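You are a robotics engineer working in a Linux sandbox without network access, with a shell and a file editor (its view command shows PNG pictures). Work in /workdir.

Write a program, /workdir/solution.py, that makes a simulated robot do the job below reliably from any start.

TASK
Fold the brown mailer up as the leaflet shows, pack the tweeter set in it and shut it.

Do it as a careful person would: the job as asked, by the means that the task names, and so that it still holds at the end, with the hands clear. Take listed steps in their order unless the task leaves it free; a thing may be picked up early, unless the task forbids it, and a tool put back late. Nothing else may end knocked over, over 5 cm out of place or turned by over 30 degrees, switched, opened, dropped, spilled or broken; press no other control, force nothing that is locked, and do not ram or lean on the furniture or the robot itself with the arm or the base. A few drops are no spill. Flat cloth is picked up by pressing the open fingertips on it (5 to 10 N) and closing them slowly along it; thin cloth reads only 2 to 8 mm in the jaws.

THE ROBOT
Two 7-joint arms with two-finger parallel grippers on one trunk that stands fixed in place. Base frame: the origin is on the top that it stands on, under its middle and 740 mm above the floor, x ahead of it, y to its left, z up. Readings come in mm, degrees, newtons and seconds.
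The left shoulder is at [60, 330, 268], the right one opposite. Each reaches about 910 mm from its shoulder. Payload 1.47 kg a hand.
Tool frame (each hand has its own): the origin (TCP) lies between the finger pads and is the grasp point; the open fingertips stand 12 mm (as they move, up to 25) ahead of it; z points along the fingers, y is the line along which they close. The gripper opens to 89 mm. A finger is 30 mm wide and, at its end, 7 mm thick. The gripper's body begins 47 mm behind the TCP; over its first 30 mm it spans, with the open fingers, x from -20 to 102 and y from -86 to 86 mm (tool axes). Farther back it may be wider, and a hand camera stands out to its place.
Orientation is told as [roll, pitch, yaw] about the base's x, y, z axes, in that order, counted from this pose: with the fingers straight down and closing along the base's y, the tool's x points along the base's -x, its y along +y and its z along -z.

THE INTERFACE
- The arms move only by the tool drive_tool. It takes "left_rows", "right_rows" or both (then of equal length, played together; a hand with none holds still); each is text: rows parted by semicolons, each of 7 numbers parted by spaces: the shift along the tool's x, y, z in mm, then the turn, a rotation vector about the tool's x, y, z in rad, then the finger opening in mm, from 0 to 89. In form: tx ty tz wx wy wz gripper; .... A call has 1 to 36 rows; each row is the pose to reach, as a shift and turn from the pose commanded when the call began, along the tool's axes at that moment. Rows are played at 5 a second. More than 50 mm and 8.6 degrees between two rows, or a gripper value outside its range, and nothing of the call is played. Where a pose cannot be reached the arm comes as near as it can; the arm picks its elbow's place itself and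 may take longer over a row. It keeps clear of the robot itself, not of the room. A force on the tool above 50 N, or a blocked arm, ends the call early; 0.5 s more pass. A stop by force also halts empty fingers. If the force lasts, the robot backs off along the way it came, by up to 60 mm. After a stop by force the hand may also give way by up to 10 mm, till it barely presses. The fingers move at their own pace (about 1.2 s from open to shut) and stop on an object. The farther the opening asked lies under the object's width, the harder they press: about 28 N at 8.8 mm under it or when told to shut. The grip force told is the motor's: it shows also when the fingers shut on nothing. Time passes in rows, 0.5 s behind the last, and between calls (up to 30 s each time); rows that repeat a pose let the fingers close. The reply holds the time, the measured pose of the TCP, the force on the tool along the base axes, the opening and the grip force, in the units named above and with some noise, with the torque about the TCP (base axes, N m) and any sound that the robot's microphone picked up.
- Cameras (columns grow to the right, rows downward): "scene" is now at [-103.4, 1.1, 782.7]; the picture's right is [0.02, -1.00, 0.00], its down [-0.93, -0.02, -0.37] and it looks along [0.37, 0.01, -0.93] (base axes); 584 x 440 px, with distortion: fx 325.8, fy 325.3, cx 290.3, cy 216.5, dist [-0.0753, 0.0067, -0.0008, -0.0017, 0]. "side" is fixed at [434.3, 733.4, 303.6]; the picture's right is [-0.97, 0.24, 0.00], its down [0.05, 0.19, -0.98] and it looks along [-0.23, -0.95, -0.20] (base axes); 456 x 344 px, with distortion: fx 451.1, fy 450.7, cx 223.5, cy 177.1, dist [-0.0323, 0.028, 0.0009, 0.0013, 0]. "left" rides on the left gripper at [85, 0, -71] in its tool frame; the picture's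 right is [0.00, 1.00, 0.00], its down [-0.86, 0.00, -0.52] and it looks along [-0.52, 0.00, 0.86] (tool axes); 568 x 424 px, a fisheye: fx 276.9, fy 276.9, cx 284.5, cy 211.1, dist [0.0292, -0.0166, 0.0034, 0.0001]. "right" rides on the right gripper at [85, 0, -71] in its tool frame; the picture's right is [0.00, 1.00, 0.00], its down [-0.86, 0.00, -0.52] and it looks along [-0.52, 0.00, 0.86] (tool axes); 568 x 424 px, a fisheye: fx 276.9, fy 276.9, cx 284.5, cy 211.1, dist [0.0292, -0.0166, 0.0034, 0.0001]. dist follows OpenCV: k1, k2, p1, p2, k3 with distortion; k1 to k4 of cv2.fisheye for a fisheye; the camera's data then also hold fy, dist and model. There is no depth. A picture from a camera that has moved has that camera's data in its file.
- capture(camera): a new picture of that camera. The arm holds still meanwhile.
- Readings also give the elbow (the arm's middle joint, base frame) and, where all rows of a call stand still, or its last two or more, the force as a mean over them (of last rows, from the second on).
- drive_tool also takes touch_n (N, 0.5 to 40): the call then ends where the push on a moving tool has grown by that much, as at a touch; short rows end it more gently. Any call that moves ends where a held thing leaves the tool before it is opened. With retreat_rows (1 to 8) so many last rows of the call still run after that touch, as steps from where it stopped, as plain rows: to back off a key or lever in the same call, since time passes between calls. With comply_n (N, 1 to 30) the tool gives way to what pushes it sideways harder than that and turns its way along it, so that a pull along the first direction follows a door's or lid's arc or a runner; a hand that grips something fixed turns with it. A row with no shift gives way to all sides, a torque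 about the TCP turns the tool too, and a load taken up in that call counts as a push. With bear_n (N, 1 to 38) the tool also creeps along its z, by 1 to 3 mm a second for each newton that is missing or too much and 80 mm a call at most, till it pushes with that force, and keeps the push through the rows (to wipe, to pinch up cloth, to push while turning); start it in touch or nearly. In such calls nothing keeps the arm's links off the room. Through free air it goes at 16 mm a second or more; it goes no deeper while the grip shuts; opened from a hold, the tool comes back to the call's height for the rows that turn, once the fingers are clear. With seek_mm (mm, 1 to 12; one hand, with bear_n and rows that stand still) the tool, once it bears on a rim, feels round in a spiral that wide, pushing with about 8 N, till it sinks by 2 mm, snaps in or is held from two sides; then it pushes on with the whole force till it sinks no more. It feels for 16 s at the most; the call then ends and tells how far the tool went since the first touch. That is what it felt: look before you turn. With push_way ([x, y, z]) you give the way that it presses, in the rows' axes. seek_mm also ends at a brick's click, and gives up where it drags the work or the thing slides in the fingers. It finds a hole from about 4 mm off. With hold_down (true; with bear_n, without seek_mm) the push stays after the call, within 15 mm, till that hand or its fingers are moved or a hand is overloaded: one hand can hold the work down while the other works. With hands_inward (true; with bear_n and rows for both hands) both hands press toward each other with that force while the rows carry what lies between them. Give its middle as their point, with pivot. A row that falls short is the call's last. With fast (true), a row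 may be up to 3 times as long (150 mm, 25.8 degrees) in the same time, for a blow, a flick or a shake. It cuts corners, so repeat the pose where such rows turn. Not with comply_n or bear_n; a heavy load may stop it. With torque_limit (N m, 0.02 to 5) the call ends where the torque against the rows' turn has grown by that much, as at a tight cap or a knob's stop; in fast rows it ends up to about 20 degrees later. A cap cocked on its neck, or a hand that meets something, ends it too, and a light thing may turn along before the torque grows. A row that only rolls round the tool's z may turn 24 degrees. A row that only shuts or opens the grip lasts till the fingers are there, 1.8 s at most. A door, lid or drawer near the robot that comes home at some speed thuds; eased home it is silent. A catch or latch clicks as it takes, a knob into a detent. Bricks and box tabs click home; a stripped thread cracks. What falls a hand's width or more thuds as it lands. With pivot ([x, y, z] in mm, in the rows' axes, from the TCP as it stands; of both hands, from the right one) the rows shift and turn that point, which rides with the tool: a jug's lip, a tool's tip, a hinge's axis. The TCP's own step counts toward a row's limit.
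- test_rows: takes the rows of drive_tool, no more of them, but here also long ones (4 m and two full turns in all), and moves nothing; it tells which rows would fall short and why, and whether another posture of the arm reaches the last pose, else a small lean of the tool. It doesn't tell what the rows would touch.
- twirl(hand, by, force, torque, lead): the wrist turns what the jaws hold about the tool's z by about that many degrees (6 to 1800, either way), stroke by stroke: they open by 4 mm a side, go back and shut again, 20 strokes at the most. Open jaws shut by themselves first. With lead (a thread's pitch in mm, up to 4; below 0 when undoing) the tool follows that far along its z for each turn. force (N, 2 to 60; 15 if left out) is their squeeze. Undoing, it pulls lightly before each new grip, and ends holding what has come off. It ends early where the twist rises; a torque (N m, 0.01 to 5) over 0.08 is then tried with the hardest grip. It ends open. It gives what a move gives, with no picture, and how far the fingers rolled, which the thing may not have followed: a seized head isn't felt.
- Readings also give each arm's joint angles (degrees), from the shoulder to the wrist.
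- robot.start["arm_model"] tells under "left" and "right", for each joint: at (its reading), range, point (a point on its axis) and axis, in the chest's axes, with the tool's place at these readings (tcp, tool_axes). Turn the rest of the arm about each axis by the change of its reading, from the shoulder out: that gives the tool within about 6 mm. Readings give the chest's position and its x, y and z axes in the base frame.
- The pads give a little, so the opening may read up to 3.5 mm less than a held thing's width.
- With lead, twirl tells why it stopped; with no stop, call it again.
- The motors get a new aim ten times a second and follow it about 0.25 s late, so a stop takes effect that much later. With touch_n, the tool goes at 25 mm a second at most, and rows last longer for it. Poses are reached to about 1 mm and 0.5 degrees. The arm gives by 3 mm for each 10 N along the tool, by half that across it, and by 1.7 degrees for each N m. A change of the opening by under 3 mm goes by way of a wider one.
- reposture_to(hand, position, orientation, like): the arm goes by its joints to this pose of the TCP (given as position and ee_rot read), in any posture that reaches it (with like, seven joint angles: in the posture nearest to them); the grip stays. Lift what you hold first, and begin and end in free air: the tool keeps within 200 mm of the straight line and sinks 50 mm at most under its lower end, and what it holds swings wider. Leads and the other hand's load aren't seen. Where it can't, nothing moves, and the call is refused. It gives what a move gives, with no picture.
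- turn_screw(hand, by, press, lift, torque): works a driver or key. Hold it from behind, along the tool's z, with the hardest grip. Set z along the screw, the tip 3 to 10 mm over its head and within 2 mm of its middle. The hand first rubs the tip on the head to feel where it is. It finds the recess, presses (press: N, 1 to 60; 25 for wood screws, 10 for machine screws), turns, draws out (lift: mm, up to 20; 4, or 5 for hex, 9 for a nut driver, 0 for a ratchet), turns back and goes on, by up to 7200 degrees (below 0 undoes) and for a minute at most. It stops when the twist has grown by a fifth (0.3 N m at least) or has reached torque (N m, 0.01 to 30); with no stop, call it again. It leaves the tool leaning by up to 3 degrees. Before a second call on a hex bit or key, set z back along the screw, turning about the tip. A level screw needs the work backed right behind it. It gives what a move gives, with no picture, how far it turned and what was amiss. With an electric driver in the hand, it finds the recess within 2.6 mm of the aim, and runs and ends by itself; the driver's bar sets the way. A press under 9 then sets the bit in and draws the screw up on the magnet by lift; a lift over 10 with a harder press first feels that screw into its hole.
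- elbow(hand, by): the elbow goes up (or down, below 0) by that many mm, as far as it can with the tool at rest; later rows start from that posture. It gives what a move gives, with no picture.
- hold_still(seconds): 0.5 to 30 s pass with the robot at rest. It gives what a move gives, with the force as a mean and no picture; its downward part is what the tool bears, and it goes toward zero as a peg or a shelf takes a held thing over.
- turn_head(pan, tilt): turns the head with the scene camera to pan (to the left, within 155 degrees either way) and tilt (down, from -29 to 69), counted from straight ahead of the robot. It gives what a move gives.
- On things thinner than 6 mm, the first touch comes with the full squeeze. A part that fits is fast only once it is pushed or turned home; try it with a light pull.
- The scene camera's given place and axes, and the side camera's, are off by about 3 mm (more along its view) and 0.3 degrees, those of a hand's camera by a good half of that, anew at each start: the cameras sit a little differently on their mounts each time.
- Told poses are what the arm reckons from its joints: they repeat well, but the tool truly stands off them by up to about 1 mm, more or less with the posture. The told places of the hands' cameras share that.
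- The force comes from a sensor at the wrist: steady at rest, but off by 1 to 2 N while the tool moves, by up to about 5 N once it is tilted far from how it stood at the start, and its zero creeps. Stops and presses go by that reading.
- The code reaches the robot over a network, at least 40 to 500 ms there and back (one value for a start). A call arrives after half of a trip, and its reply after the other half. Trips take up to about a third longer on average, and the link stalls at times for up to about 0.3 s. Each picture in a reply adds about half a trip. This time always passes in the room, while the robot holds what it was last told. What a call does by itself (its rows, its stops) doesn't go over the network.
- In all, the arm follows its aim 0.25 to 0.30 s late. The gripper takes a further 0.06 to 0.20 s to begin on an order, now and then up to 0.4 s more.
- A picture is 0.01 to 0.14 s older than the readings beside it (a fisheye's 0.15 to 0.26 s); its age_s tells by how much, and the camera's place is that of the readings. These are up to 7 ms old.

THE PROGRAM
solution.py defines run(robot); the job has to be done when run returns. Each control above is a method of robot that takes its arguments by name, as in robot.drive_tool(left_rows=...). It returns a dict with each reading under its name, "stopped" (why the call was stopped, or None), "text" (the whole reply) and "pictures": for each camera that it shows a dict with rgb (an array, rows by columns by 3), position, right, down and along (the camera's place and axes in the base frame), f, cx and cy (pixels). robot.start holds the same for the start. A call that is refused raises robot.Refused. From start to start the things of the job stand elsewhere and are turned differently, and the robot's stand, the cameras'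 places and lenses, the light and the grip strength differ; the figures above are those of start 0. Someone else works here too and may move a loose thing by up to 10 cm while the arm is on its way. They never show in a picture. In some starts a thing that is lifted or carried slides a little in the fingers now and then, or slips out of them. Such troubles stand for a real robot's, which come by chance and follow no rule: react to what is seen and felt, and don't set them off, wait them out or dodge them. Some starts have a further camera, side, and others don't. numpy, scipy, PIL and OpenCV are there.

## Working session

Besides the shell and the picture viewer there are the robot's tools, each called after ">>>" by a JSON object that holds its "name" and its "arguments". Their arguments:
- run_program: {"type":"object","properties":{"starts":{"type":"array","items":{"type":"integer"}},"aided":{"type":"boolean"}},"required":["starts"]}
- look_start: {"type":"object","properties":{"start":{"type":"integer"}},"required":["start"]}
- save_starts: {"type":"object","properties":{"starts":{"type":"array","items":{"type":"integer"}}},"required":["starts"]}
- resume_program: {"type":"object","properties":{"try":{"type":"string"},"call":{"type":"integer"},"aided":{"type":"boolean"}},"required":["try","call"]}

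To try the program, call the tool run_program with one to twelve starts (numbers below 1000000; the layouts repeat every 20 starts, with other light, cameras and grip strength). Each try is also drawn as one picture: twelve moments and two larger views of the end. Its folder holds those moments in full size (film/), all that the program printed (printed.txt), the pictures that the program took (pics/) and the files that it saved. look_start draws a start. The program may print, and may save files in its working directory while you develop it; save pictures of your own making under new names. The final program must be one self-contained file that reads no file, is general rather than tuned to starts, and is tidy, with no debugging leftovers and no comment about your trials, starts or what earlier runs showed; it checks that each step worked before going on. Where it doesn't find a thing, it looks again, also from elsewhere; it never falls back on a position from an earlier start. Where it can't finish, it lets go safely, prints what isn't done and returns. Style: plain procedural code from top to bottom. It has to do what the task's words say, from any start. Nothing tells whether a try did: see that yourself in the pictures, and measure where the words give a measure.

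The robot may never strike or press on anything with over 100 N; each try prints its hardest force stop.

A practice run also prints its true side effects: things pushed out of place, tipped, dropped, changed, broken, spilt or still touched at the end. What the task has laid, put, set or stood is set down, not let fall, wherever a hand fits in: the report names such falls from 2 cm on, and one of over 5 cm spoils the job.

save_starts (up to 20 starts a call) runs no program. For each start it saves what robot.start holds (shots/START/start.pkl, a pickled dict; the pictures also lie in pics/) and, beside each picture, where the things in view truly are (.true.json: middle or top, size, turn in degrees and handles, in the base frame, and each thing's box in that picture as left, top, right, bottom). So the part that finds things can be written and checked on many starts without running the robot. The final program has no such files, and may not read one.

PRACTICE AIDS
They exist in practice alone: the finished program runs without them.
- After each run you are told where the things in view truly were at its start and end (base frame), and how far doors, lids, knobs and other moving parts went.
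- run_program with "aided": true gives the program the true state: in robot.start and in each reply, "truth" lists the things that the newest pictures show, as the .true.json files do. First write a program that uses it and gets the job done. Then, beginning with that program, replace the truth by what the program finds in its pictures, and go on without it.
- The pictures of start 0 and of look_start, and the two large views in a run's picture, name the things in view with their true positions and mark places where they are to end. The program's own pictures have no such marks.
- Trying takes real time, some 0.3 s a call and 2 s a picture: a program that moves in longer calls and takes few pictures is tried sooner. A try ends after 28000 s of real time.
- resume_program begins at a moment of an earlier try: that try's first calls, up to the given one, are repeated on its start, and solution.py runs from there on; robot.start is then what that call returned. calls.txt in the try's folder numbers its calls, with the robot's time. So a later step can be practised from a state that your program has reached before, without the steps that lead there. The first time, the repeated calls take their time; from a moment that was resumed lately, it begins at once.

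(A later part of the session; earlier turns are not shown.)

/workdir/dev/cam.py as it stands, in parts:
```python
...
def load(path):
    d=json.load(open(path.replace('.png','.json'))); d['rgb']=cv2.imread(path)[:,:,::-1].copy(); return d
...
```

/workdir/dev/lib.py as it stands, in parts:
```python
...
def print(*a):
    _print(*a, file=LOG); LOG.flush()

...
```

```bash
cd /workdir; cat dev/geo.py dev/kin.py dev/cam.py dev/mont.py dev/top.py dev/lg; cat runs/014_start7/solution.py; cat solution.py
```

```text
"""offline clearance checks"""
import numpy as np, itertools
from scipy.spatial.transform import Rotation as Rot
from kin import fk, natural
def tip(g):
    s = (g / 2 - 9) / 55
    return 12 + 55 * np.sqrt(1 - s * s) - 42.0
def rot(axis, deg):
    return Rot.from_rotvec(np.eye(3)["xyz".index(axis)] * np.radians(deg)).as_matrix()
def boxes(g):
    t = tip(g); B = []
    for s in (-1, 1):
        def yb(a, b): return sorted([s * a, s * b])
        B.append(("tip", (-15, 15), yb(g/2, g/2+7), (t-19, t)))
        B.append(("fing", (-15, 15), yb(g/2, g/2+11.5), (t-46, t-19)))
        B.append(("link", (-15, 15), yb(0 if g < 20 else g/2, g/2+20), (t-60, t-46)))
        B.append(("link2", (-15, 15), yb(0 if g < 20 else 20, g/2+44), (t-80, t-63)))
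    B += [("body", (-22, 28), (-50, 50), (-80, -45)), ("body2", (-33, 35), (-46, 46), (-150, -80)), ("rear", (-58, -33), (-18, 18), (-118, -80)),
          ("cam", (78, 108), (-14, 14), (-97, -67)), ("stalk", (35, 85), (-8, 8), (-125, -90)), ("flange", (-37, 37), (-37, 45), (-188, -150)), ("l6", (-42, 42), (-42, 42), (-298, -188))]
    return [(n, np.array([np.mean(x), np.mean(y), np.mean(z)]), np.array([np.ptp(x), np.ptp(y), np.ptp(z)]) / 2) for n, x, y, z in B]
def surf(c, h, step=6):
    ax = [np.linspace(-a, a, max(2, int(2 * a / step) + 2)) for a in h]
    P = np.array(np.meshgrid(*ax)).reshape(3, -1).T
    return P[(np.abs(np.abs(P) - h) < 1e-9).any(1)] + c
_c = {}
def cloud(p, R, g):
    k = round(g)
    if k not in _c: _c[k] = np.vstack([surf(c, h, 5 if h.max() < 30 else 10) for n, c, h in boxes(k)])
    return _c[k] @ R.T + p
def dist(P, p, R, g, skip=()):
    Q = (P - p) @ R; best = (1e9, "")
    for n, c, h in boxes(g):
        if n in skip: continue
        d = np.abs(Q - c) - h
        v = (np.linalg.norm(np.maximum(d, 0), axis=1) + np.minimum(d.max(1), 0)).min()
        best = min(best, (round(float(v), 1), n))
    return best
def mast():
    P = []
    for z in np.arange(0, 600, 8):
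        r = 50 if z < 60 else 20
        P += [[-103 * z / 783 + r * np.cos(a), r * np.sin(a), z] for a in np.arange(0, 6.28, .25)]
    P += list(surf(np.array([35, 0, 80]), np.array([35, 25, 10])))
    for y in (-330, 330):
        for z in np.arange(0, 320, 10):
            r = 63 if z < 15 else 50
            P += [[60 + r * np.cos(a), y + r * np.sin(a), z] for a in np.arange(0, 6.28, .2)]
    return np.array(P)
MAST = mast()
import cv2
def fill(poly, step=4):
    poly = np.array(poly, np.float32); lo, hi = poly.min(0), poly.max(0)
    P = [(x, y) for x in np.arange(lo[0], hi[0], step) for y in np.arange(lo[1], hi[1], step) if cv2.pointPolygonTest(poly, (float(x), float(y)), False) >= 0]
    for a, b in zip(poly, np.roll(poly, -1, 0)):
        P += [a + (b - a) * u for u in np.linspace(0, 1, int(np.linalg.norm(b - a) / 2) + 2)]
    return np.c_[np.array(P), np.full(len(P), 1.5)]
def rect(x0, x1, y0, y1): return [(x0, y0), (x1, y0), (x1, y1), (x0, y1)]
PAN = {"base": (None, None, None, rect(-98.3, 98.3, -56.5, 56.5)),
       "FW": ("base", (0, -56.5), (-1, 0), rect(-95, 95, -109.7, -56.5)), "BW": ("base", (0, 56.5), (1, 0), rect(-95, 95, 56.5, 109.3)),
       "LID": ("BW", (0, 109.3), (1, 0), rect(-87, 87, 109.3, 219.2)),
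       "TF": ("LID", (0, 219.2), (1, 0), [(-82.5, 219.2), (82.5, 219.2), (82.5, 248), (77, 260), (65, 265), (-65, 265), (-77, 260), (-82.5, 248)])}
for s, c in ((1, "r"), (-1, "l")):
    m = lambda L: [(s * x, y) for x, y in L]
    PAN[c + "fe"] = ("FW", (95 * s, 0), (0, -s), m([(95, -58), (147.5, -58), (147.5, -90), (124, -104), (95, -106)]))
    PAN[c + "be"] = ("BW", (95 * s, 0), (0, -s), m([(95, 58), (147.5, 58), (147.5, 90), (124, 104), (95, 106)]))
    PAN[c + "o"] = ("base", (98.3 * s, 0), (0, -s), m(rect(98.3, 151.3, -56, 56)))
    PAN[c + "t"] = (c + "o", (151.3 * s, 0), (0, -s), m(rect(151.3, 158, -53.5, 53.5)))
    PAN[c + "i"] = (c + "t", (158 * s, 0), (0, -s), m([(158, -53), (208.5, -50.5), (208.5, 50.5), (158, 53)]))
    PAN[c + "w"] = ("LID", (87 * s, 0), (0, -s), m([(87, 111), (100, 116), (122, 138), (132, 158), (132, 196), (87, 215)]))
FILL = {k: fill(v[3]) for k, v in PAN.items()}
def folded(P, name, A):
    P = np.array(P, float)
    while PAN[name][0]:
        par, o, ax, _ = PAN[name]; o = np.array([*o, 1.5])
        P = (P - o) @ Rot.from_rotvec(np.array([*ax, 0]) * np.radians(A.get(name, 0))).as_matrix().T + o
        name = par
    return P
def card(A, station):
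    return {k: folded(FILL[k], k, A) @ rot("z", station[2]).T + [station[0], station[1], 0] for k in PAN}
def check(tag, poses, A=None, station=None, skip=(), ik=True):
    out = tag + ":"
    for h, (p, R, g) in poses.items():
        C = cloud(p, R, g)
        out += " %s[mast %s" % (h[0], dist(MAST, p, R, g)[0])
        out += " z%.0f" % cloud(p, R, g)[((C - p) @ R)[:, 2] < tip(g) - 45][:, 2].min()
        out += " x%.0f" % (C[:, 0] - 0.3 * C[:, 2])[C[:, 2] < 280].max()
        if ik:
            q, e = natural(h, p, R); out += " J4=%.0f J6=%.0f J7=%.0f%s" % (q[3], q[5], q[6], " FAIL" if e > 0.01 else "")
        if A is not None:
            D = sorted((dist(P, p, R, g), k) for k, P in card(A, station).items() if k not in skip and P[:, 2].max() > 5)
            out += " " + " ".join("%s-%s %.0f" % (k, d[1], d[0] - 1.5) for d, k in D[:3] if d[0] < 25)
        out += "]"
    if len(poses) == 2: out += " hands %s" % (dist(cloud(*poses["left"]), *poses["right"]),)
    print(out)
import numpy as np
from scipy.spatial.transform import Rotation as Rot
LO = np.array([-175, -116, -175, -3, -175, -95, -175.0])
HI = np.array([175, 118, 175, 181, 175, 178, 175.0])
LINKS = np.array([[0, 0, 0], [0, 0, 0], [0, 0, 293], [52.5, 0, 0], [-77.5, 0, 342.5], [0, 0, 0], [-76, 0, 97], [0, 0, 149.8]], float)
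def fk(hand, q):
    s = -1.0 if hand == "left" else 1.0
    p = np.array([60.0, -330.0 * s, 268.0]); R = np.eye(3)
    pts = np.zeros((7, 3)); axs = np.zeros((7, 3)); frames=[]
    for j, a in enumerate(np.radians(q)):
        p = p + R @ LINKS[j]
        pts[j] = p
        if j % 2 == 0:
            c, n = np.cos(a * s), np.sin(a * s)
            axs[j] = R[:, 2] * s
            R = R @ np.array([[c, -n, 0], [n, c, 0], [0, 0, 1]])
        else:
            c, n = np.cos(a), np.sin(a)
            axs[j] = R[:, 1]
            R = R @ np.array([[c, 0, n], [0, 1, 0], [-n, 0, c]])
        frames.append(R)
    return p + R @ LINKS[7], R * [-1, -1, 1], pts, axs, frames
def ik(hand, p, R, q0, pull=0.3, iters=60):
    q = np.array(q0, float)
    for it in range(iters):
        p1, R1, pts, axs, _ = fk(hand, q)
        e = np.r_[(p - p1) / 300, Rot.from_matrix(R @ R1.T).as_rotvec()]
        J = np.vstack([np.cross(axs, p1 - pts).T / 300, axs.T])
        Ji = J.T @ np.linalg.inv(J @ J.T + 1e-4 * np.eye(6))
        u = (q - (LO + HI) / 2) / ((HI - LO) / 2)
        g = -np.radians(q) * [0, 0, 1, 0, 0.3, 0, 0] - 3 * u ** 9
        dq = Ji @ e + (np.eye(7) - Ji @ J) @ g * (pull if it < iters - 8 else 0)
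        dq *= min(1, 0.35 / (np.abs(dq).max() + 1e-9))
        q = np.clip(q + np.degrees(dq), LO + 1, HI - 1)
        if np.abs(dq).max() < 2e-4 and np.abs(e).max() < 1e-3: break
    return q, float(np.linalg.norm(e))
def natural(hand, p, R):
    s = -1.0 if hand == "left" else 1.0
    w = p - R[:, 2] * 247
    az = np.degrees(np.arctan2(w[1] + 330 * s, w[0] - 60)) * s
    best = None
    for q7 in (-120, 0, 120):
        q, e = ik(hand, p, R, [az, -15, 0, 125, 0, 70, q7])
        u = (q - (LO + HI) / 2) / ((HI - LO) / 2)
        c = e * 1000 + (q[2] / 90) ** 2 + 0.3 * (q[4] / 90) ** 2 + (u ** 8).sum()
        if best is None or c < best[0]: best = (c, q, e)
    return best[1], best[2]
import numpy as np, cv2, json
def load(path):
    d=json.load(open(path.replace('.png','.json'))); d['rgb']=cv2.imread(path)[:,:,::-1].copy(); return d
def project(pic,P):
    P=np.asarray(P,float); d=P-np.array(pic['position'],float)
    x,y,z=d@np.array(pic['right']),d@np.array(pic['down']),d@np.array(pic['along'])
    k=list(pic.get('dist') or [0]*5); fy=pic.get('fy',pic['f'])
    if pic.get('model')=='fisheye':
        r=np.hypot(x,y)+1e-9; t=np.arctan2(r,z); t2=t*t
        s=t*(1+t2*(k[0]+t2*(k[1]+t2*(k[2]+t2*k[3]))))/r
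        u,v=x*s,y*s; ok=t<1.25
    else:
        zz=np.maximum(z,1e-3); a,b=x/zz,y/zz; r2=a*a+b*b; g=1+r2*(k[0]+r2*(k[1]+r2*k[4]))
        u=a*g+2*k[2]*a*b+k[3]*(r2+2*a*a); v=b*g+k[2]*(r2+2*b*b)+2*k[3]*a*b; ok=(z>0)&(r2<2.0)
    return np.stack([np.where(ok,u*pic['f']+pic['cx'],-1e3),np.where(ok,v*fy+pic['cy'],-1e3)],-1)
def ortho(pic,c,yaw,x0,x1,y0,y1,res=0.5,z=3):
    a=np.radians(yaw); X,Y=np.meshgrid(np.arange(x0,x1,res),np.arange(y1,y0,-res))
    P=np.stack([c[0]+X*np.cos(a)-Y*np.sin(a),c[1]+X*np.sin(a)+Y*np.cos(a),X*0+z],-1)
    uv=project(pic,P).astype(np.float32)
    return cv2.remap(pic['rgb'],uv[...,0],uv[...,1],cv2.INTER_CUBIC)
def grid(im,x0,x1,y0,y1,res,step=20):
    im=im.copy()
    for x in np.arange(np.ceil(x0/step)*step,x1,step):
        cv2.putText(im,'%d'%x,(int((x-x0)/res)-10,12),0,0.35,(255,255,0))
        for y in np.arange(np.ceil(y0/step)*step,y1,step):
            cv2.circle(im,(int((x-x0)/res),int((y1-y)/res)),1,(255,0,0) if x and y else (0,0,255),-1)
    for y in np.arange(np.ceil(y0/step)*step,y1,step):
        cv2.putText(im,'%d'%y,(0,int((y1-y)/res)+4),0,0.35,(255,255,0))
    return im
import sys
from PIL import Image, ImageDraw
# usage: mont.py cols scale files...
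cols=int(sys.argv[1]); sc=float(sys.argv[2]); fs=sys.argv[3:]
ims=[Image.open(f).convert('RGB') for f in fs]
W=int(max(i.size[0] for i in ims)*sc); H=int(max(i.size[1] for i in ims)*sc)
M=Image.new('RGB',(W*cols,H*((len(ims)+cols-1)//cols)))
for k,(f,i) in enumerate(zip(fs,ims)):
    i=i.resize((int(i.size[0]*sc),int(i.size[1]*sc)),Image.LANCZOS)
    ImageDraw.Draw(i).text((3,3),f.split('/')[-1],fill=(255,255,0))
    M.paste(i,((k%cols)*W,(k//cols)*H))
M.save('/workdir/v.png')
import sys; sys.path.insert(0,'/workdir/dev')
from cam import *; import geo, pickle
ims=[]
for s in map(int,sys.argv[1:]):
    p=load('shots/%d/pics/000_scene.png'%s)
    im=ortho(p,(0,0),-90,-480,480,-330,520,res=2,z=0)
    im=np.clip(im*1.3,0,255).astype(np.uint8)
    st=pickle.load(open('shots/%d/start.pkl'%s,'rb'))
    cv2.putText(im,'%d'%s,(5,20),0,0.7,(255,255,0),2)
    for y in (-330,0,330): cv2.circle(im,(int((480-y)/2),int((520-(60 if y else 0))/2)),31 if y else 25,(255,0,0),1)
    ims.append(im)
while len(ims)%3: ims.append(ims[0]*0)
cv2.imwrite('v.png',np.vstack([np.hstack(ims[i:i+3]) for i in range(0,len(ims),3)])[:,:,::-1])
#!/usr/bin/env python3
import sys,re,glob,time,os
f=os.environ.get('RUN') or sorted(glob.glob('/workdir/runs/*'))[-1]
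pat=sys.argv[1] if len(sys.argv)>1 else '.'; w=int(sys.argv[2]) if len(sys.argv)>2 else 220
calls={}
for l in open(f+'/calls.txt'):
    p=l.split()
    if len(p)>2 and p[0].isdigit(): calls[p[1]]=p[0]
on=False; last={}
for l in open(f+'/log.txt'):
    on=on or re.search(pat,l)
    if not on or l.startswith('repose'): continue
    l=re.sub(r'@([\d.]+)',lambda m:'#'+calls.get(m[1],'?'),l.rstrip())
    def ang(m):
        v=float(m[2]); old=last.get(m[1],0)
        if abs(v-old)<0.5 or (abs(v)<2 and abs(old)<2): return ''
        last[m[1]]=v; return m[0]
    l=re.sub(r' (FW|BW|[lr][fb]e|[lr][otiw]|LID|TF)=(-?[\d.]+)',ang,l)
    m=re.search(r'M=\[[^\]]*\] \S+ tilt\S+',l)
    if m:
        if last.get('M')==m[0]: l=l.replace(m[0],'')
        last['M']=m[0]
    l=re.sub(r' +',' ',l).replace('.0,',',').replace('[ ','[').replace(' tilt0','').replace(', 2.0]',']').rstrip('| ')
    print(l[:w])
print(open(f+'/calls.txt').read().split('\n')[-2][:60]); print(open(f+'/printed.txt').read()[-400:].strip()); print(time.strftime('%H:%M'))
import sys; sys.path.insert(0,'/workdir/dev')
from lib import *
from lib import print
import geo
def gap(): return geo.dist(geo.cloud(*measured('left'),S['grip']['left']),*measured('right'),S['grip']['right'])
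def clamp(points,target,leans,g=0):
    """points: {hand:(x,y)} on the edge; normal: outward"""
    true_frame(); ways={}; RR={}; PP={}
    for h,(p,n,cam) in points.items():
        n=np.array([*n,0.]); along=np.array([*cam,0.])
        z=np.array([0,0,-1.])-np.tan(np.radians(leans[h][0]))*along+np.tan(np.radians(leans[h][1]))*n
        R=V(np.eye(3))@axes(z,along); RR[h]=R
        C=[np.array([sx*15,sy*7,0]) for sx in(-1,1) for sy in(-1,1)]
        off=min(C,key=lambda c:(R@c)[2]*100+(R@c)@V(n)) if abs(leans[h][0])>1 else np.array([0,-7*np.sign(R[:,1]@V(n)),0])
        PP[h]=lambda d,zz,p=p,n=n,R=R,off=off: at(np.array([*p,zz])+n*d,R,0,off)
    drive({h:[PP[h](8,80),PP[h](8,8)] for h in points})
    for h in points: sync(h)
    zz={}
    for h in points:
        r=go(h,*PP[h](8,-3),touch_n=2,mm=1)
        zz[h]=(S['cmd'][h][0]-PP[h](8,0)[0])[2]+0.8 if r['stopped'] else -1.5
        go(h,*PP[h](8,zz[h]))
    print(zz); rep('down')
    r=drive({h:[PP[h](-5,zz[h])] for h in points},touch_n=2,mm=0.7); rep('clamp')
    r=drive({h:[(None,None,None)]*3 for h in points}); rep('clamped')
    c=S['M'][0]; y0=np.degrees(np.arctan2(S['M'][1][1,0],S['M'][1][0,0])); turn=(target[2]-y0+180)%360-180; shift=np.r_[target[:2],0]-c
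    p0=dict(S['cmd'])
    for U in (np.linspace(0,.5,11)[1:],np.linspace(.5,1,11)[1:]):
        drive({h:[(c+shift*u+rot('z',turn*u)@(p0[h][0]-c),rot('z',turn*u)@p0[h][1],0) for u in U] for h in points}); true_frame(); rep('moved')
    drive({h:[(S['cmd'][h][0]+V([*points[h][1],0])*8,None,None),(S['cmd'][h][0]+V([*points[h][1],0])*8+[0,0,100],None,None)] for h in points})
    for h in points: sync(h)
    rep('left it')
def run(robot):
    begin(robot); true_frame(); go_home()
    R=vert(0)
    drive({'left':[([300,100,200],R,0)],'right':[([300,-100,200],R,0)]})
    go('right',[300,60,200],mm=10); print('gap',gap(),measured('right')[0],measured('left')[0]); print(S['last']['text'][:300]); sync('right')
    drive({h:[(HOME[h],R,0)] for h in HANDS})
    clamp({'left':((147.5,-76),(1,0),(0,-1)),'right':((-147.5,-76),(-1,0),(0,-1))},(262,-112,45),{'left':(0,3),'right':(25,3)})
    drive({h:[(HOME[h],R,0)] for h in HANDS})
    clamp({'left':((45,265),(0,1),(1,0)),'right':((45,-109.7),(0,-1),(1,0))},(215,-140,0),{'left':(8,3),'right':(8,3)})
import sys; sys.path.insert(0,'/workdir/dev')
from ops import *
from lib import print
def run(robot):
    begin(robot); true_frame(); S['grip']['right']=0; S['grip']['left']=0
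    go('left',S['cmd']['left'][0]+[80,220,0],g=0)
    shut('left','right',-1)
```

```bash
cd /workdir; ls runs; for r in 015 020 025 030 032 034 035 036 037 038 040 041 042 043 044 045 046 047 051; do echo "== $r"; cat runs/${r}_start7/solution.py | grep -v '^import\|^from\|^sys' | head -20; done; cat shots/7/pics/000_scene.true.json | head -c 2500
```

```text
002_start3
003_start4
004_start17
005_start17
006_start4
007_start4
008_start17
009_start17
010_start17
011_start16
012_start4
013_start4
014_start7
015_start7
016_start7
017_start7
018_start7
019_start7
020_start7
021_start7
022_start7
023_start7
024_start7
025_start7
026_start7
027_start7
028_start7
029_start7
030_start7
031_start7
032_start7
033_start7
034_start7
035_start7
036_start7
037_start7
038_start7
039_start7
040_start7
041_start7
042_start7
043_start7
044_start7
045_start7
046_start7
047_start7
048_start7
049_start7
050_start7
051_start7
== 015
def run(robot):
    begin(robot); true_frame()
    fold_front()
    raise_back()
== 020
def run(robot):
    begin(robot); true_frame()
    repose('right',[300,-450,300],vert(0))
    repose('left',HOME['left'],vert(0))
    first=True
    for az in (0,30,60):
        u=np.array([np.cos(np.radians(az)),np.sin(np.radians(az)),0])
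        for z in (10,160):
            o='az %d z %d:'%(az,z)
            for cam in (0,-60,-120,-180):
                R=vert(az+cam)
                a=np.array([330,u[1]*120,0]); b=u*200 if az<60 else np.array([170,100,0])
                rows=[tipat(a+[0,0,z],vert((az+cam)/2)),tipat(a+[0,0,z],R)]
                ds=np.arange(250,20,-10) if az==0 else np.arange(220 if az==30 else 160,20,-10)
                rows+=[tipat(u*d+[0,0,z],R) for d in ds]
                r=robot.test_rows(left_rows=rows_text('left',rows))
                if first: print(r['text'][:600]); first=False
                m=re.search(r'row (\d+): ([^;]*); short by ([\d.]+)',r['text'])
                o+='  cam%d: %s'%(cam, 'ok' if not m else '%s %s'%(ds[int(m[1])-3]+float(m[3]) if int(m[1])>2 else 'early',m[2][-14:]))
            print(o)
== 025
def run(robot):
    begin(robot); true_frame()
    raise_back()
    go('left',S['cmd']['left'][0]+[40,0,30])
    go('right',S['cmd']['right'][0]+[0,0,120])
    repose('right',[380,-400,280],vert(0))
    fly('left',np.array([260,-190,290.]),vert(0),40)
    carry('left',25,1,[(280,-130,0),(290,-60,-30),(280,0,-60),(230,2,-90)])
    go('left',S['cmd']['left'][0]+[0,0,120])
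    go_home()
    rep('end')
    base_hold('left',1)
    ear('right',1,1)
    ear('right',1,-1)
== 030
def run(robot):
    begin(robot); true_frame()
    base_hold('left',1,28)
    ear('right',1,1,(168.,)); true_frame()
    ear('right',1,-1,(158.,)); true_frame()
    right_walls('right',1); true_frame()
    chain_lift('right',1)
    roll('right',1)
== 032
def straddle(s,xi,xo,z,lean=0):
    g=xo-xi; R=ltool([0,-1],(lean*s,0))
    return at([s*(xi+xo)/2,0,z+g/2*np.sin(np.radians(lean))],R,g)
def run(robot):
    begin(robot); true_frame(); h='right'; s=1
    S['grip'][h]=0
    drive({h:[straddle(s,69,69+g,58,g/5) for g in range(5,61,5)]}); rep('open',[h])
    for q in ((69,119,50,12),(70,112,42,12),(73,109,34,10),(77,105,28,8),(81,103,25,5),(86,102,24,2),(92,98,24,0),(92,98,20,0),(92,98,16,0),(92,98,12,0),(92,98,8,0),(92,98,5,0),(92,98,2,0)):
        r=drive({h:[straddle(s,*q)]*2},mm=5); rep('roll %s g=%.1f gf=%.1f'%(q,r[h+'_grip_width'],r[h+'_gripper_force']),[h])
        print([l for l in r['text'].split('\n') if 'sound' in l or 'click' in l], [k for k in r if 'sound' in k])
        if r['stopped']: break
    snap('right'); snap('scene'); snap('left')
    drive({h:[(None,None,40)]}); rep('opened',[h])
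    go(h,S['cmd'][h][0]+[0,0,90]); rep('off',[h])
    snap('right')
== 034
def straddle(s,xi,xo,z,lean=0):
    g=(xo-xi)/np.cos(np.radians(lean)); R=ltool([0,-1],(lean*s,0))
    return at([s*(xi+xo)/2,0,z-g/2*np.sin(np.radians(lean))],R,g)
def run(robot):
    begin(robot); true_frame(); h='right'; s=1
    S['grip'][h]=0
    drive({h:[straddle(s,69,69+g,60,g/3) for g in range(5,51,5)]}); rep('open',[h])
    for q in ((75,116,60,16),(82,112,59,16),(86,108,57,16),(86,108,53,16),(86,108,49,16),(86,107,45,14),(86,106,41,12),(86,105,36,9),(85,104,28,5),(85,102,20,2),(87,102,14,0),(91,101,14,0),(92,98,14,0),(95,95,14,0),(95,95,9,0)):
        r=drive({h:[straddle(s,*q)]*2},mm=5); rep('roll %s g=%.1f gf=%.1f'%(q,r[h+'_grip_width'],r[h+'_gripper_force']),[h])
        x=[l for l in r['text'].split('\n') if 'sound' in l or 'click' in l]
        if x: print(x, [k for k in r if 'sound' in k])
        if r['stopped'] or force(h)[2]>30: break
    snap('right'); snap('side')
    drive({h:[(None,None,40)]}); rep('opened',[h])
    go(h,S['cmd'][h][0]+[0,0,90]); rep('off',[h])
    snap('right')
== 035
def run(robot):
    begin(robot); true_frame()
    go_home()
    park('left',(230,330),22,-180)
    go_home()
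    fold_front()
    raise_flap()
    raise_back()
    go('left',S['cmd']['left'][0]+[40,0,30])
    go('right',S['cmd']['right'][0]+[0,0,120])
    repose('right',[380,-400,280],vert(0))
    fly('left',np.array([260,-190,290.]),vert(0),40)
    carry('left',25,1,[(280,-130,0),(290,-60,-30),(280,0,-60),(230,50,-90)])
    go('left',S['cmd']['left'][0]+[0,0,120])
    go_home()
    rep('end')
== 036
def run(robot):
    begin(robot); station(220,-143,1); S['grip']['left']=0
    lower_back()
    go('left',S['cmd']['left'][0]+[40,0,30])
    go('right',S['cmd']['right'][0]+[0,0,120])
    repose('right',[380,-400,280],vert(0))
    fly('left',np.array([260,-190,290.]),vert(0),40)
    carry('left',25,1,[(280,-130,0),(290,-60,-30),(280,0,-60),(230,50,-90)])
    go('left',S['cmd']['left'][0]+[0,0,120])
    go_home()
    rep('end')
    press_back()
    go('right',S['cmd']['right'][0]+[0,0,120])
    go_home()
    rep('end')
== 037
def run(robot):
    begin(robot); S['grip']['right']=70
    press_back(160,True)
    go('right',S['cmd']['right'][0]+[0,0,120])
    go_home()
    rep('end')
== 038
def run(robot):
    begin(robot); station(220,-143,1); S['grip']['left']=0
    drive({'left':[lid_pose(154,105,0,r=161)]}); rep('top',['left'])
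    for i in range(2):
        for k in range(3): wait(10); rep('dwell',['left'])
        lower_back(); wait(5); rep('rest',['left'])
        if i: break
        true_frame()
        break
== 040
def run(robot):
    begin(robot); true_frame()
    base_hold('left',1,28)
    ear('right',1,1,152,-18); true_frame()
    ear('right',1,-1,150,-38); true_frame()
    right_walls('right',1); true_frame()
    chain_lift('right',1)
    roll('right',1)
== 041
def run(robot):
    begin(robot); true_frame(); h='right'; s=1
    for q in ((78,103,30,4),(75,103,22,0),(79,103,24,0),(83,102,27,0),(87,101,30,0),(90,101,32,0),(92,99,33,0),(93,97,33,0),(93,97,26,0),(95,95,26,0),(95,95,16,0)):
        r=drive({h:[straddle(s,*q)]*2},mm=5); rep('roll %s g=%.1f gf=%.1f'%(q,r[h+'_grip_width'],r[h+'_gripper_force']),[h])
        x=[l for l in r['text'].split('\n') if 'sound' in l or 'click' in l]
        if x: print(x, [k for k in r if 'sound' in k])
        if force(h)[2]>30: break
    snap('right'); snap('left')
    drive({h:[(None,None,40)]}); rep('opened',[h])
    go(h,S['cmd'][h][0]+[0,0,90]); rep('off',[h])
    snap('right')
== 042
def run(robot):
    begin(robot); true_frame(); S['grip']['right']=0; S['grip']['left']=32
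    go('right',S['cmd']['right'][0]+[0,0,1])
    unhold('left',250); go('left',S['cmd']['left'][0]+[30,120,0])
    slide_to('right',[(230,-50,-90)]); let_go('right')
    base_hold('right',-1,28)
    ear('left',-1,1,156,-18); true_frame()
    ear('left',-1,-1,150,-38); true_frame()
    right_walls('left',-1); true_frame()
    chain_lift('left',-1)
    roll('left',-1); let_go('left',30,220)
    unhold('right',250); rep('end')
== 043
def run(robot):
    begin(robot); true_frame(); S['grip']['right']=30; S['grip']['left']=32
    base_hold('right',-1,28)
    ear('left',-1,1,156,-18); rep('h',['right']); true_frame()
    ear('left',-1,-1,150,-38); true_frame()
    right_walls('left',-1); rep('h',['right']); true_frame()
    chain_lift('left',-1); rep('h',['right'])
    roll('left',-1); let_go('left',30,220)
    unhold('right',250); rep('end')
== 044
def run(robot):
    begin(robot); true_frame(); S['grip']['right']=32; S['grip']['left']=21
    h='left'; s=-1
    for Q in (((76,104,22,0),),((72,106,10,0),),((78,106,13,0),),((84,106,16,0),),((88,106,19,0),),((92,106,22,0),),((96,106,25,0),),((95,100,26,0),),((93,97,20,0),)):
        r=drive({h:[straddle(s,*q) for q in Q+Q[-1:]]},mm=5); rep('roll %s g=%.1f gf=%.1f'%(Q[-1],r[h+'_grip_width'],r[h+'_gripper_force']),[h])
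        if heard(r) or force(h)[2]>30: break
    let_go('left',30,220)
    unhold('right',250); rep('end')
== 045
def run(robot):
    begin(robot); true_frame(); S['grip']['right']=32; S['grip']['left']=30
    go('left',S['cmd']['left'][0]+[30,100,0]); sync('right'); true_frame()
    grip_front('right',45); true_frame()
    wing('left',-1)
    let_go('right',36,230); go('right',S['cmd']['right'][0]+[60,-130,0]); true_frame()
    grip_front('left',-45); true_frame()
    wing('right',1); true_frame()
    fold_tuck('right',1)
    go('right',S['cmd']['right'][0]+[0,-200,30])
    let_go('left',36,230)
    pack('left')
== 046
def run(robot):
    begin(robot); true_frame(); S['grip']['right']=0; S['grip']['left']=44
    P=wing_path(-1); h='left'
    for i,Q in enumerate(P[1:8]):
        drive({h:[Q]},mm=4); rep('wing g=%.0f'%S['last'][h+'_grip_width'],[h])
        if i in (1,2,3,5): snap('left')
== 047
def run(robot):
    begin(robot); true_frame(); S['grip']['right']=0; S['grip']['left']=0
    bear('right',8)
    wing('left',-1)
    let_go('right',36,230); go('right',S['cmd']['right'][0]+[60,-130,0]); true_frame()
    grip_front('left',-45); true_frame()
    wing('right',1); true_frame()
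    fold_tuck('right',1,115)
    go('right',S['cmd']['right'][0]+[0,-200,30])
    let_go('left',36,230)
    pack('left')
== 051
def run(robot):
    begin(robot); true_frame(); S['grip']['right']=0; S['grip']['left']=0
    go('left',S['cmd']['left'][0]+[80,220,0],g=0)
    shut('left','right',-1)
{"time_s": 0.0, "things": [{"name": "brown mailer", "centre": [246.0, -151.0, 2.0], "size": [196.0, 113.0, 3.0], "yaw": 79.0, "tilt": 0, "foot_top_z": [0.0, 3.0], "box": [188, 242, 290, 332]}, {"name": "tweeter set", "centre": [205.0, 242.0, 19.0], "size": [135.0, 57.0, 38.0], "yaw": 65.0, "tilt": 0, "foot_top_z": [0.0, 38.0], "box": [323, 141, 386, 181]}, {"name": "brown mailer inside", "top": [242.0, -150.0, 3.0], "size": [152.0, 86.0], "yaw": 79.0}, {"name": "brown mailer right inner wall", "centre": [280.0, 30.0, 2.0], "handles": [[283.0, 48.0, 2.0]], "moves": "turns", "axis": [0.98, -0.18, 0.0], "pivot": [275.0, 5.0, 2.0], "now": 0.0, "shut_open": [90.0, 0.0], "box": [288, 219, 331, 269]}, {"name": "brown mailer left front ear", "centre": [305.0, -283.0, 2.0], "handles": [[297.0, -302.0, 2.0]], "moves": "turns", "axis": [-0.98, 0.18, 0.0], "pivot": [311.0, -260.0, 2.0], "now": -0.0, "shut_open": [90.0, 0.0], "box": [194, 332, 225, 358]}, {"name": "brown mailer right wall top", "centre": [275.0, 1.0, 2.0], "moves": "turns", "axis": [0.98, -0.18, 0.0], "pivot": [274.0, -2.0, 2.0], "now": 0.0, "shut_open": [90.0, 0.0], "box": [286, 230, 313, 271]}, {"name": "brown mailer right front ear", "centre": [349.0, -48.0, 2.0], "handles": [[348.0, -28.0, 2.0]], "moves": "turns", "axis": [0.98, -0.18, 0.0], "pivot": [346.0, -73.0, 2.0], "now": -0.0, "shut_open": [90.0, 0.0], "box": [290, 275, 318, 305]}, {"name": "brown mailer right outer wall", "centre": [269.0, -28.0, 2.0], "moves": "turns",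 "axis": [0.98, -0.18, 0.0], "pivot": [264.0, -54.0, 2.0], "now": -0.0, "shut_open": [90.0, 0.0], "box": [265, 230, 312, 284]}, {"name": "brown mailer front wall", "centre": [328.0, -166.0, 2.0], "moves": "turns", "axis": [-0.18, -0.98, 0.0], "pivot": [302.0, -161.0, 2.0], "now": 0.0, "shut_open": [90.0, 0.0], "box": [213, 285, 302, 353]}, {"name": "brown mailer left wall top", "centre": [218.0, -303.0, 2.0], "moves": "turns", "axis": [-0.98, 0.18, 0.0], "pivot": [219.0, -300.0, 2.0], "now": 0.0, "shut_open": [90.0, 0.0], "box": [164, 301, 189, 345]}, {"name": "brown mailer left outer wall", "centre": [224.0, -274.0, 2.0], "moves": "turns", "axis": [-0.98, 0.18, 0.0], "pivot": [228.0, -248.0, 2.0], "now": -0.0, "shut_open": [90.0, 0.0], "box": [166, 287, 213, 346]}, {"name": "brown mailer left inner wall", "centre": [213.0, -332.0, 2.0], "handles": [[209.0, -350.0, 2.0]], "moves": "turns", "axis": [-0.98, 0.18, 0.0], "pivot": [217.0, -306.0, 2.0], "now": 0.0, "shut_open": [90
```

```bash
cd /workdir; python3 dev/mont.py 4 0.8 $(for s in 0 1 2 3 5 8 10 11 15 16 17 19; do echo shots/$s/pics/000_scene.png; done); python3 -c "
import pickle,numpy as np
for s in range(20):
    d=pickle.load(open('shots/%d/start.pkl'%s,'rb')); p=d['pictures']
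    print(s,list(p),np.round(p['scene']['position']),np.round(p['scene']['along'],2),p['scene']['rgb'].shape,round(p['scene']['f']),d.get('head pan, tilt'),d['left_position'],d['right_position'],p['left']['rgb'].shape,round(p['left']['f']),p['left'].get('model'))
"
```

```text
0 ['scene', 'right', 'left', 'side'] [-103.    1.  783.] [ 0.37  0.01 -0.93] (440, 584, 3) 326 [1.1, 68.2] [461.7, -26.6, 295.7] [456.8, -371.9, 299.7] (424, 568, 3) 277 fisheye
1 ['scene', 'right', 'left', 'side'] [450.  96. 964.] [-0.26 -0.13 -0.96] (440, 584, 3) 432 None [454.8, 87.6, 260.0] [386.9, -253.5, 304.6] (424, 568, 3) 277 fisheye
2 ['scene', 'right', 'left', 'side'] [ 371.  -23. 1038.] [-0.24 -0.06 -0.97] (440, 584, 3) 533 None [462.8, 2.1, 255.2] [417.6, -486.3, 275.3] (424, 568, 3) 277 fisheye
3 ['scene', 'right', 'left', 'side'] [ 431.  -94. 1039.] [-0.27  0.2  -0.94] (440, 584, 3) 546 None [411.2, 340.7, 260.9] [433.6, -329.8, 261.3] (424, 568, 3) 277 fisheye
4 ['scene', 'right', 'left', 'side'] [ 389.  -15. 1024.] [-0.18 -0.04 -0.98] (440, 584, 3) 482 None [462.7, 5.8, 313.3] [423.7, -325.3, 247.4] (424, 568, 3) 277 fisheye
5 ['scene', 'right', 'left', 'side'] [-106.  -18.  783.] [ 0.36 -0.12 -0.92] (440, 584, 3) 334 [-18.4, 67.6] [388.1, -52.3, 311.2] [364.4, -482.9, 337.3] (424, 568, 3) 277 fisheye
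6 ['scene', 'right', 'left', 'side'] [ 524.   20. 1004.] [-0.37 -0.12 -0.92] (440, 584, 3) 558 None [520.2, -13.4, 264.3] [461.0, -470.0, 295.8] (424, 568, 3) 277 fisheye
7 ['scene', 'right', 'left', 'side'] [ 426. -153.  984.] [-0.21  0.19 -0.96] (440, 584, 3) 445 None [378.7, 99.3, 289.7] [425.5, -329.3, 296.8] (424, 568, 3) 277 fisheye
8 ['scene', 'right', 'left', 'side'] [ 341.  -18. 1029.] [-0.16  0.09 -0.98] (440, 584, 3) 454 None [426.9, 177.2, 266.9] [424.2, -186.3, 294.4] (424, 568, 3) 277 fisheye
9 ['scene', 'right', 'left', 'side'] [418. -39. 977.] [-0.22 -0.07 -0.97] (440, 584, 3) 381 None [387.4, 56.3, 296.3] [380.5, -263.2, 326.6] (424, 568, 3) 277 fisheye
10 ['scene', 'right', 'left', 'side'] [286. 116. 999.] [-0.1  -0.26 -0.96] (440, 584, 3) 530 None [500.3, 3.3, 281.1] [442.8, -463.0, 237.4] (424, 568, 3) 277 fisheye
11 ['scene', 'right', 'left', 'side'] [ 506.  -83. 1023.] [-0.28  0.13 -0.95] (440, 584, 3) 499 None [433.1, 164.0, 287.1] [418.6, -198.1, 309.5] (424, 568, 3) 277 fisheye
12 ['scene', 'right', 'left', 'side'] [418. -93. 964.] [-0.28  0.08 -0.96] (440, 584, 3) 454 None [462.9, -4.4, 246.6] [365.4, -284.2, 311.6] (424, 568, 3) 277 fisheye
13 ['scene', 'right', 'left', 'side'] [ 480. -170. 1386.] [-0.25  0.06 -0.97] (440, 584, 3) 558 None [462.6, 13.8, 313.6] [494.5, -427.1, 232.9] (424, 568, 3) 277 fisheye
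14 ['scene', 'right', 'left', 'side'] [-93.  14. 793.] [ 0.51  0.11 -0.85] (440, 584, 3) 294 [12.0, 58.6] [379.6, 97.4, 308.5] [417.5, -199.7, 296.1] (424, 568, 3) 277 fisheye
15 ['scene', 'right', 'left', 'side'] [-391. -503.  440.] [ 0.53  0.77 -0.36] (440, 584, 3) 558 None [351.4, 535.7, 341.1] [389.1, 37.0, 294.2] (424, 568, 3) 277 fisheye
16 ['scene', 'right', 'left', 'side'] [748. 127. 749.] [-0.71  0.1  -0.7 ] (440, 584, 3) 493 None [368.7, 451.4, 314.1] [388.0, 56.0, 329.3] (424, 568, 3) 277 fisheye
17 ['scene', 'right', 'left', 'side'] [-97.  11. 789.] [ 0.46  0.08 -0.89] (440, 584, 3) 341 [9.8, 62.4] [422.1, 327.4, 262.3] [388.2, -56.1, 309.1] (424, 568, 3) 277 fisheye
18 ['scene', 'right', 'left', 'side'] [ 142.  175. 1023.] [ 0.04 -0.27 -0.96] (440, 584, 3) 517 None [373.7, 117.2, 331.9] [482.5, -374.7, 293.1] (424, 568, 3) 277 fisheye
19 ['scene', 'right', 'left', 'side'] [ 385.   31. 1025.] [-0.3  -0.06 -0.95] (440, 584, 3) 528 None [460.2, 51.5, 257.4] [496.3, -308.6, 255.9] (424, 568, 3) 277 fisheye
```

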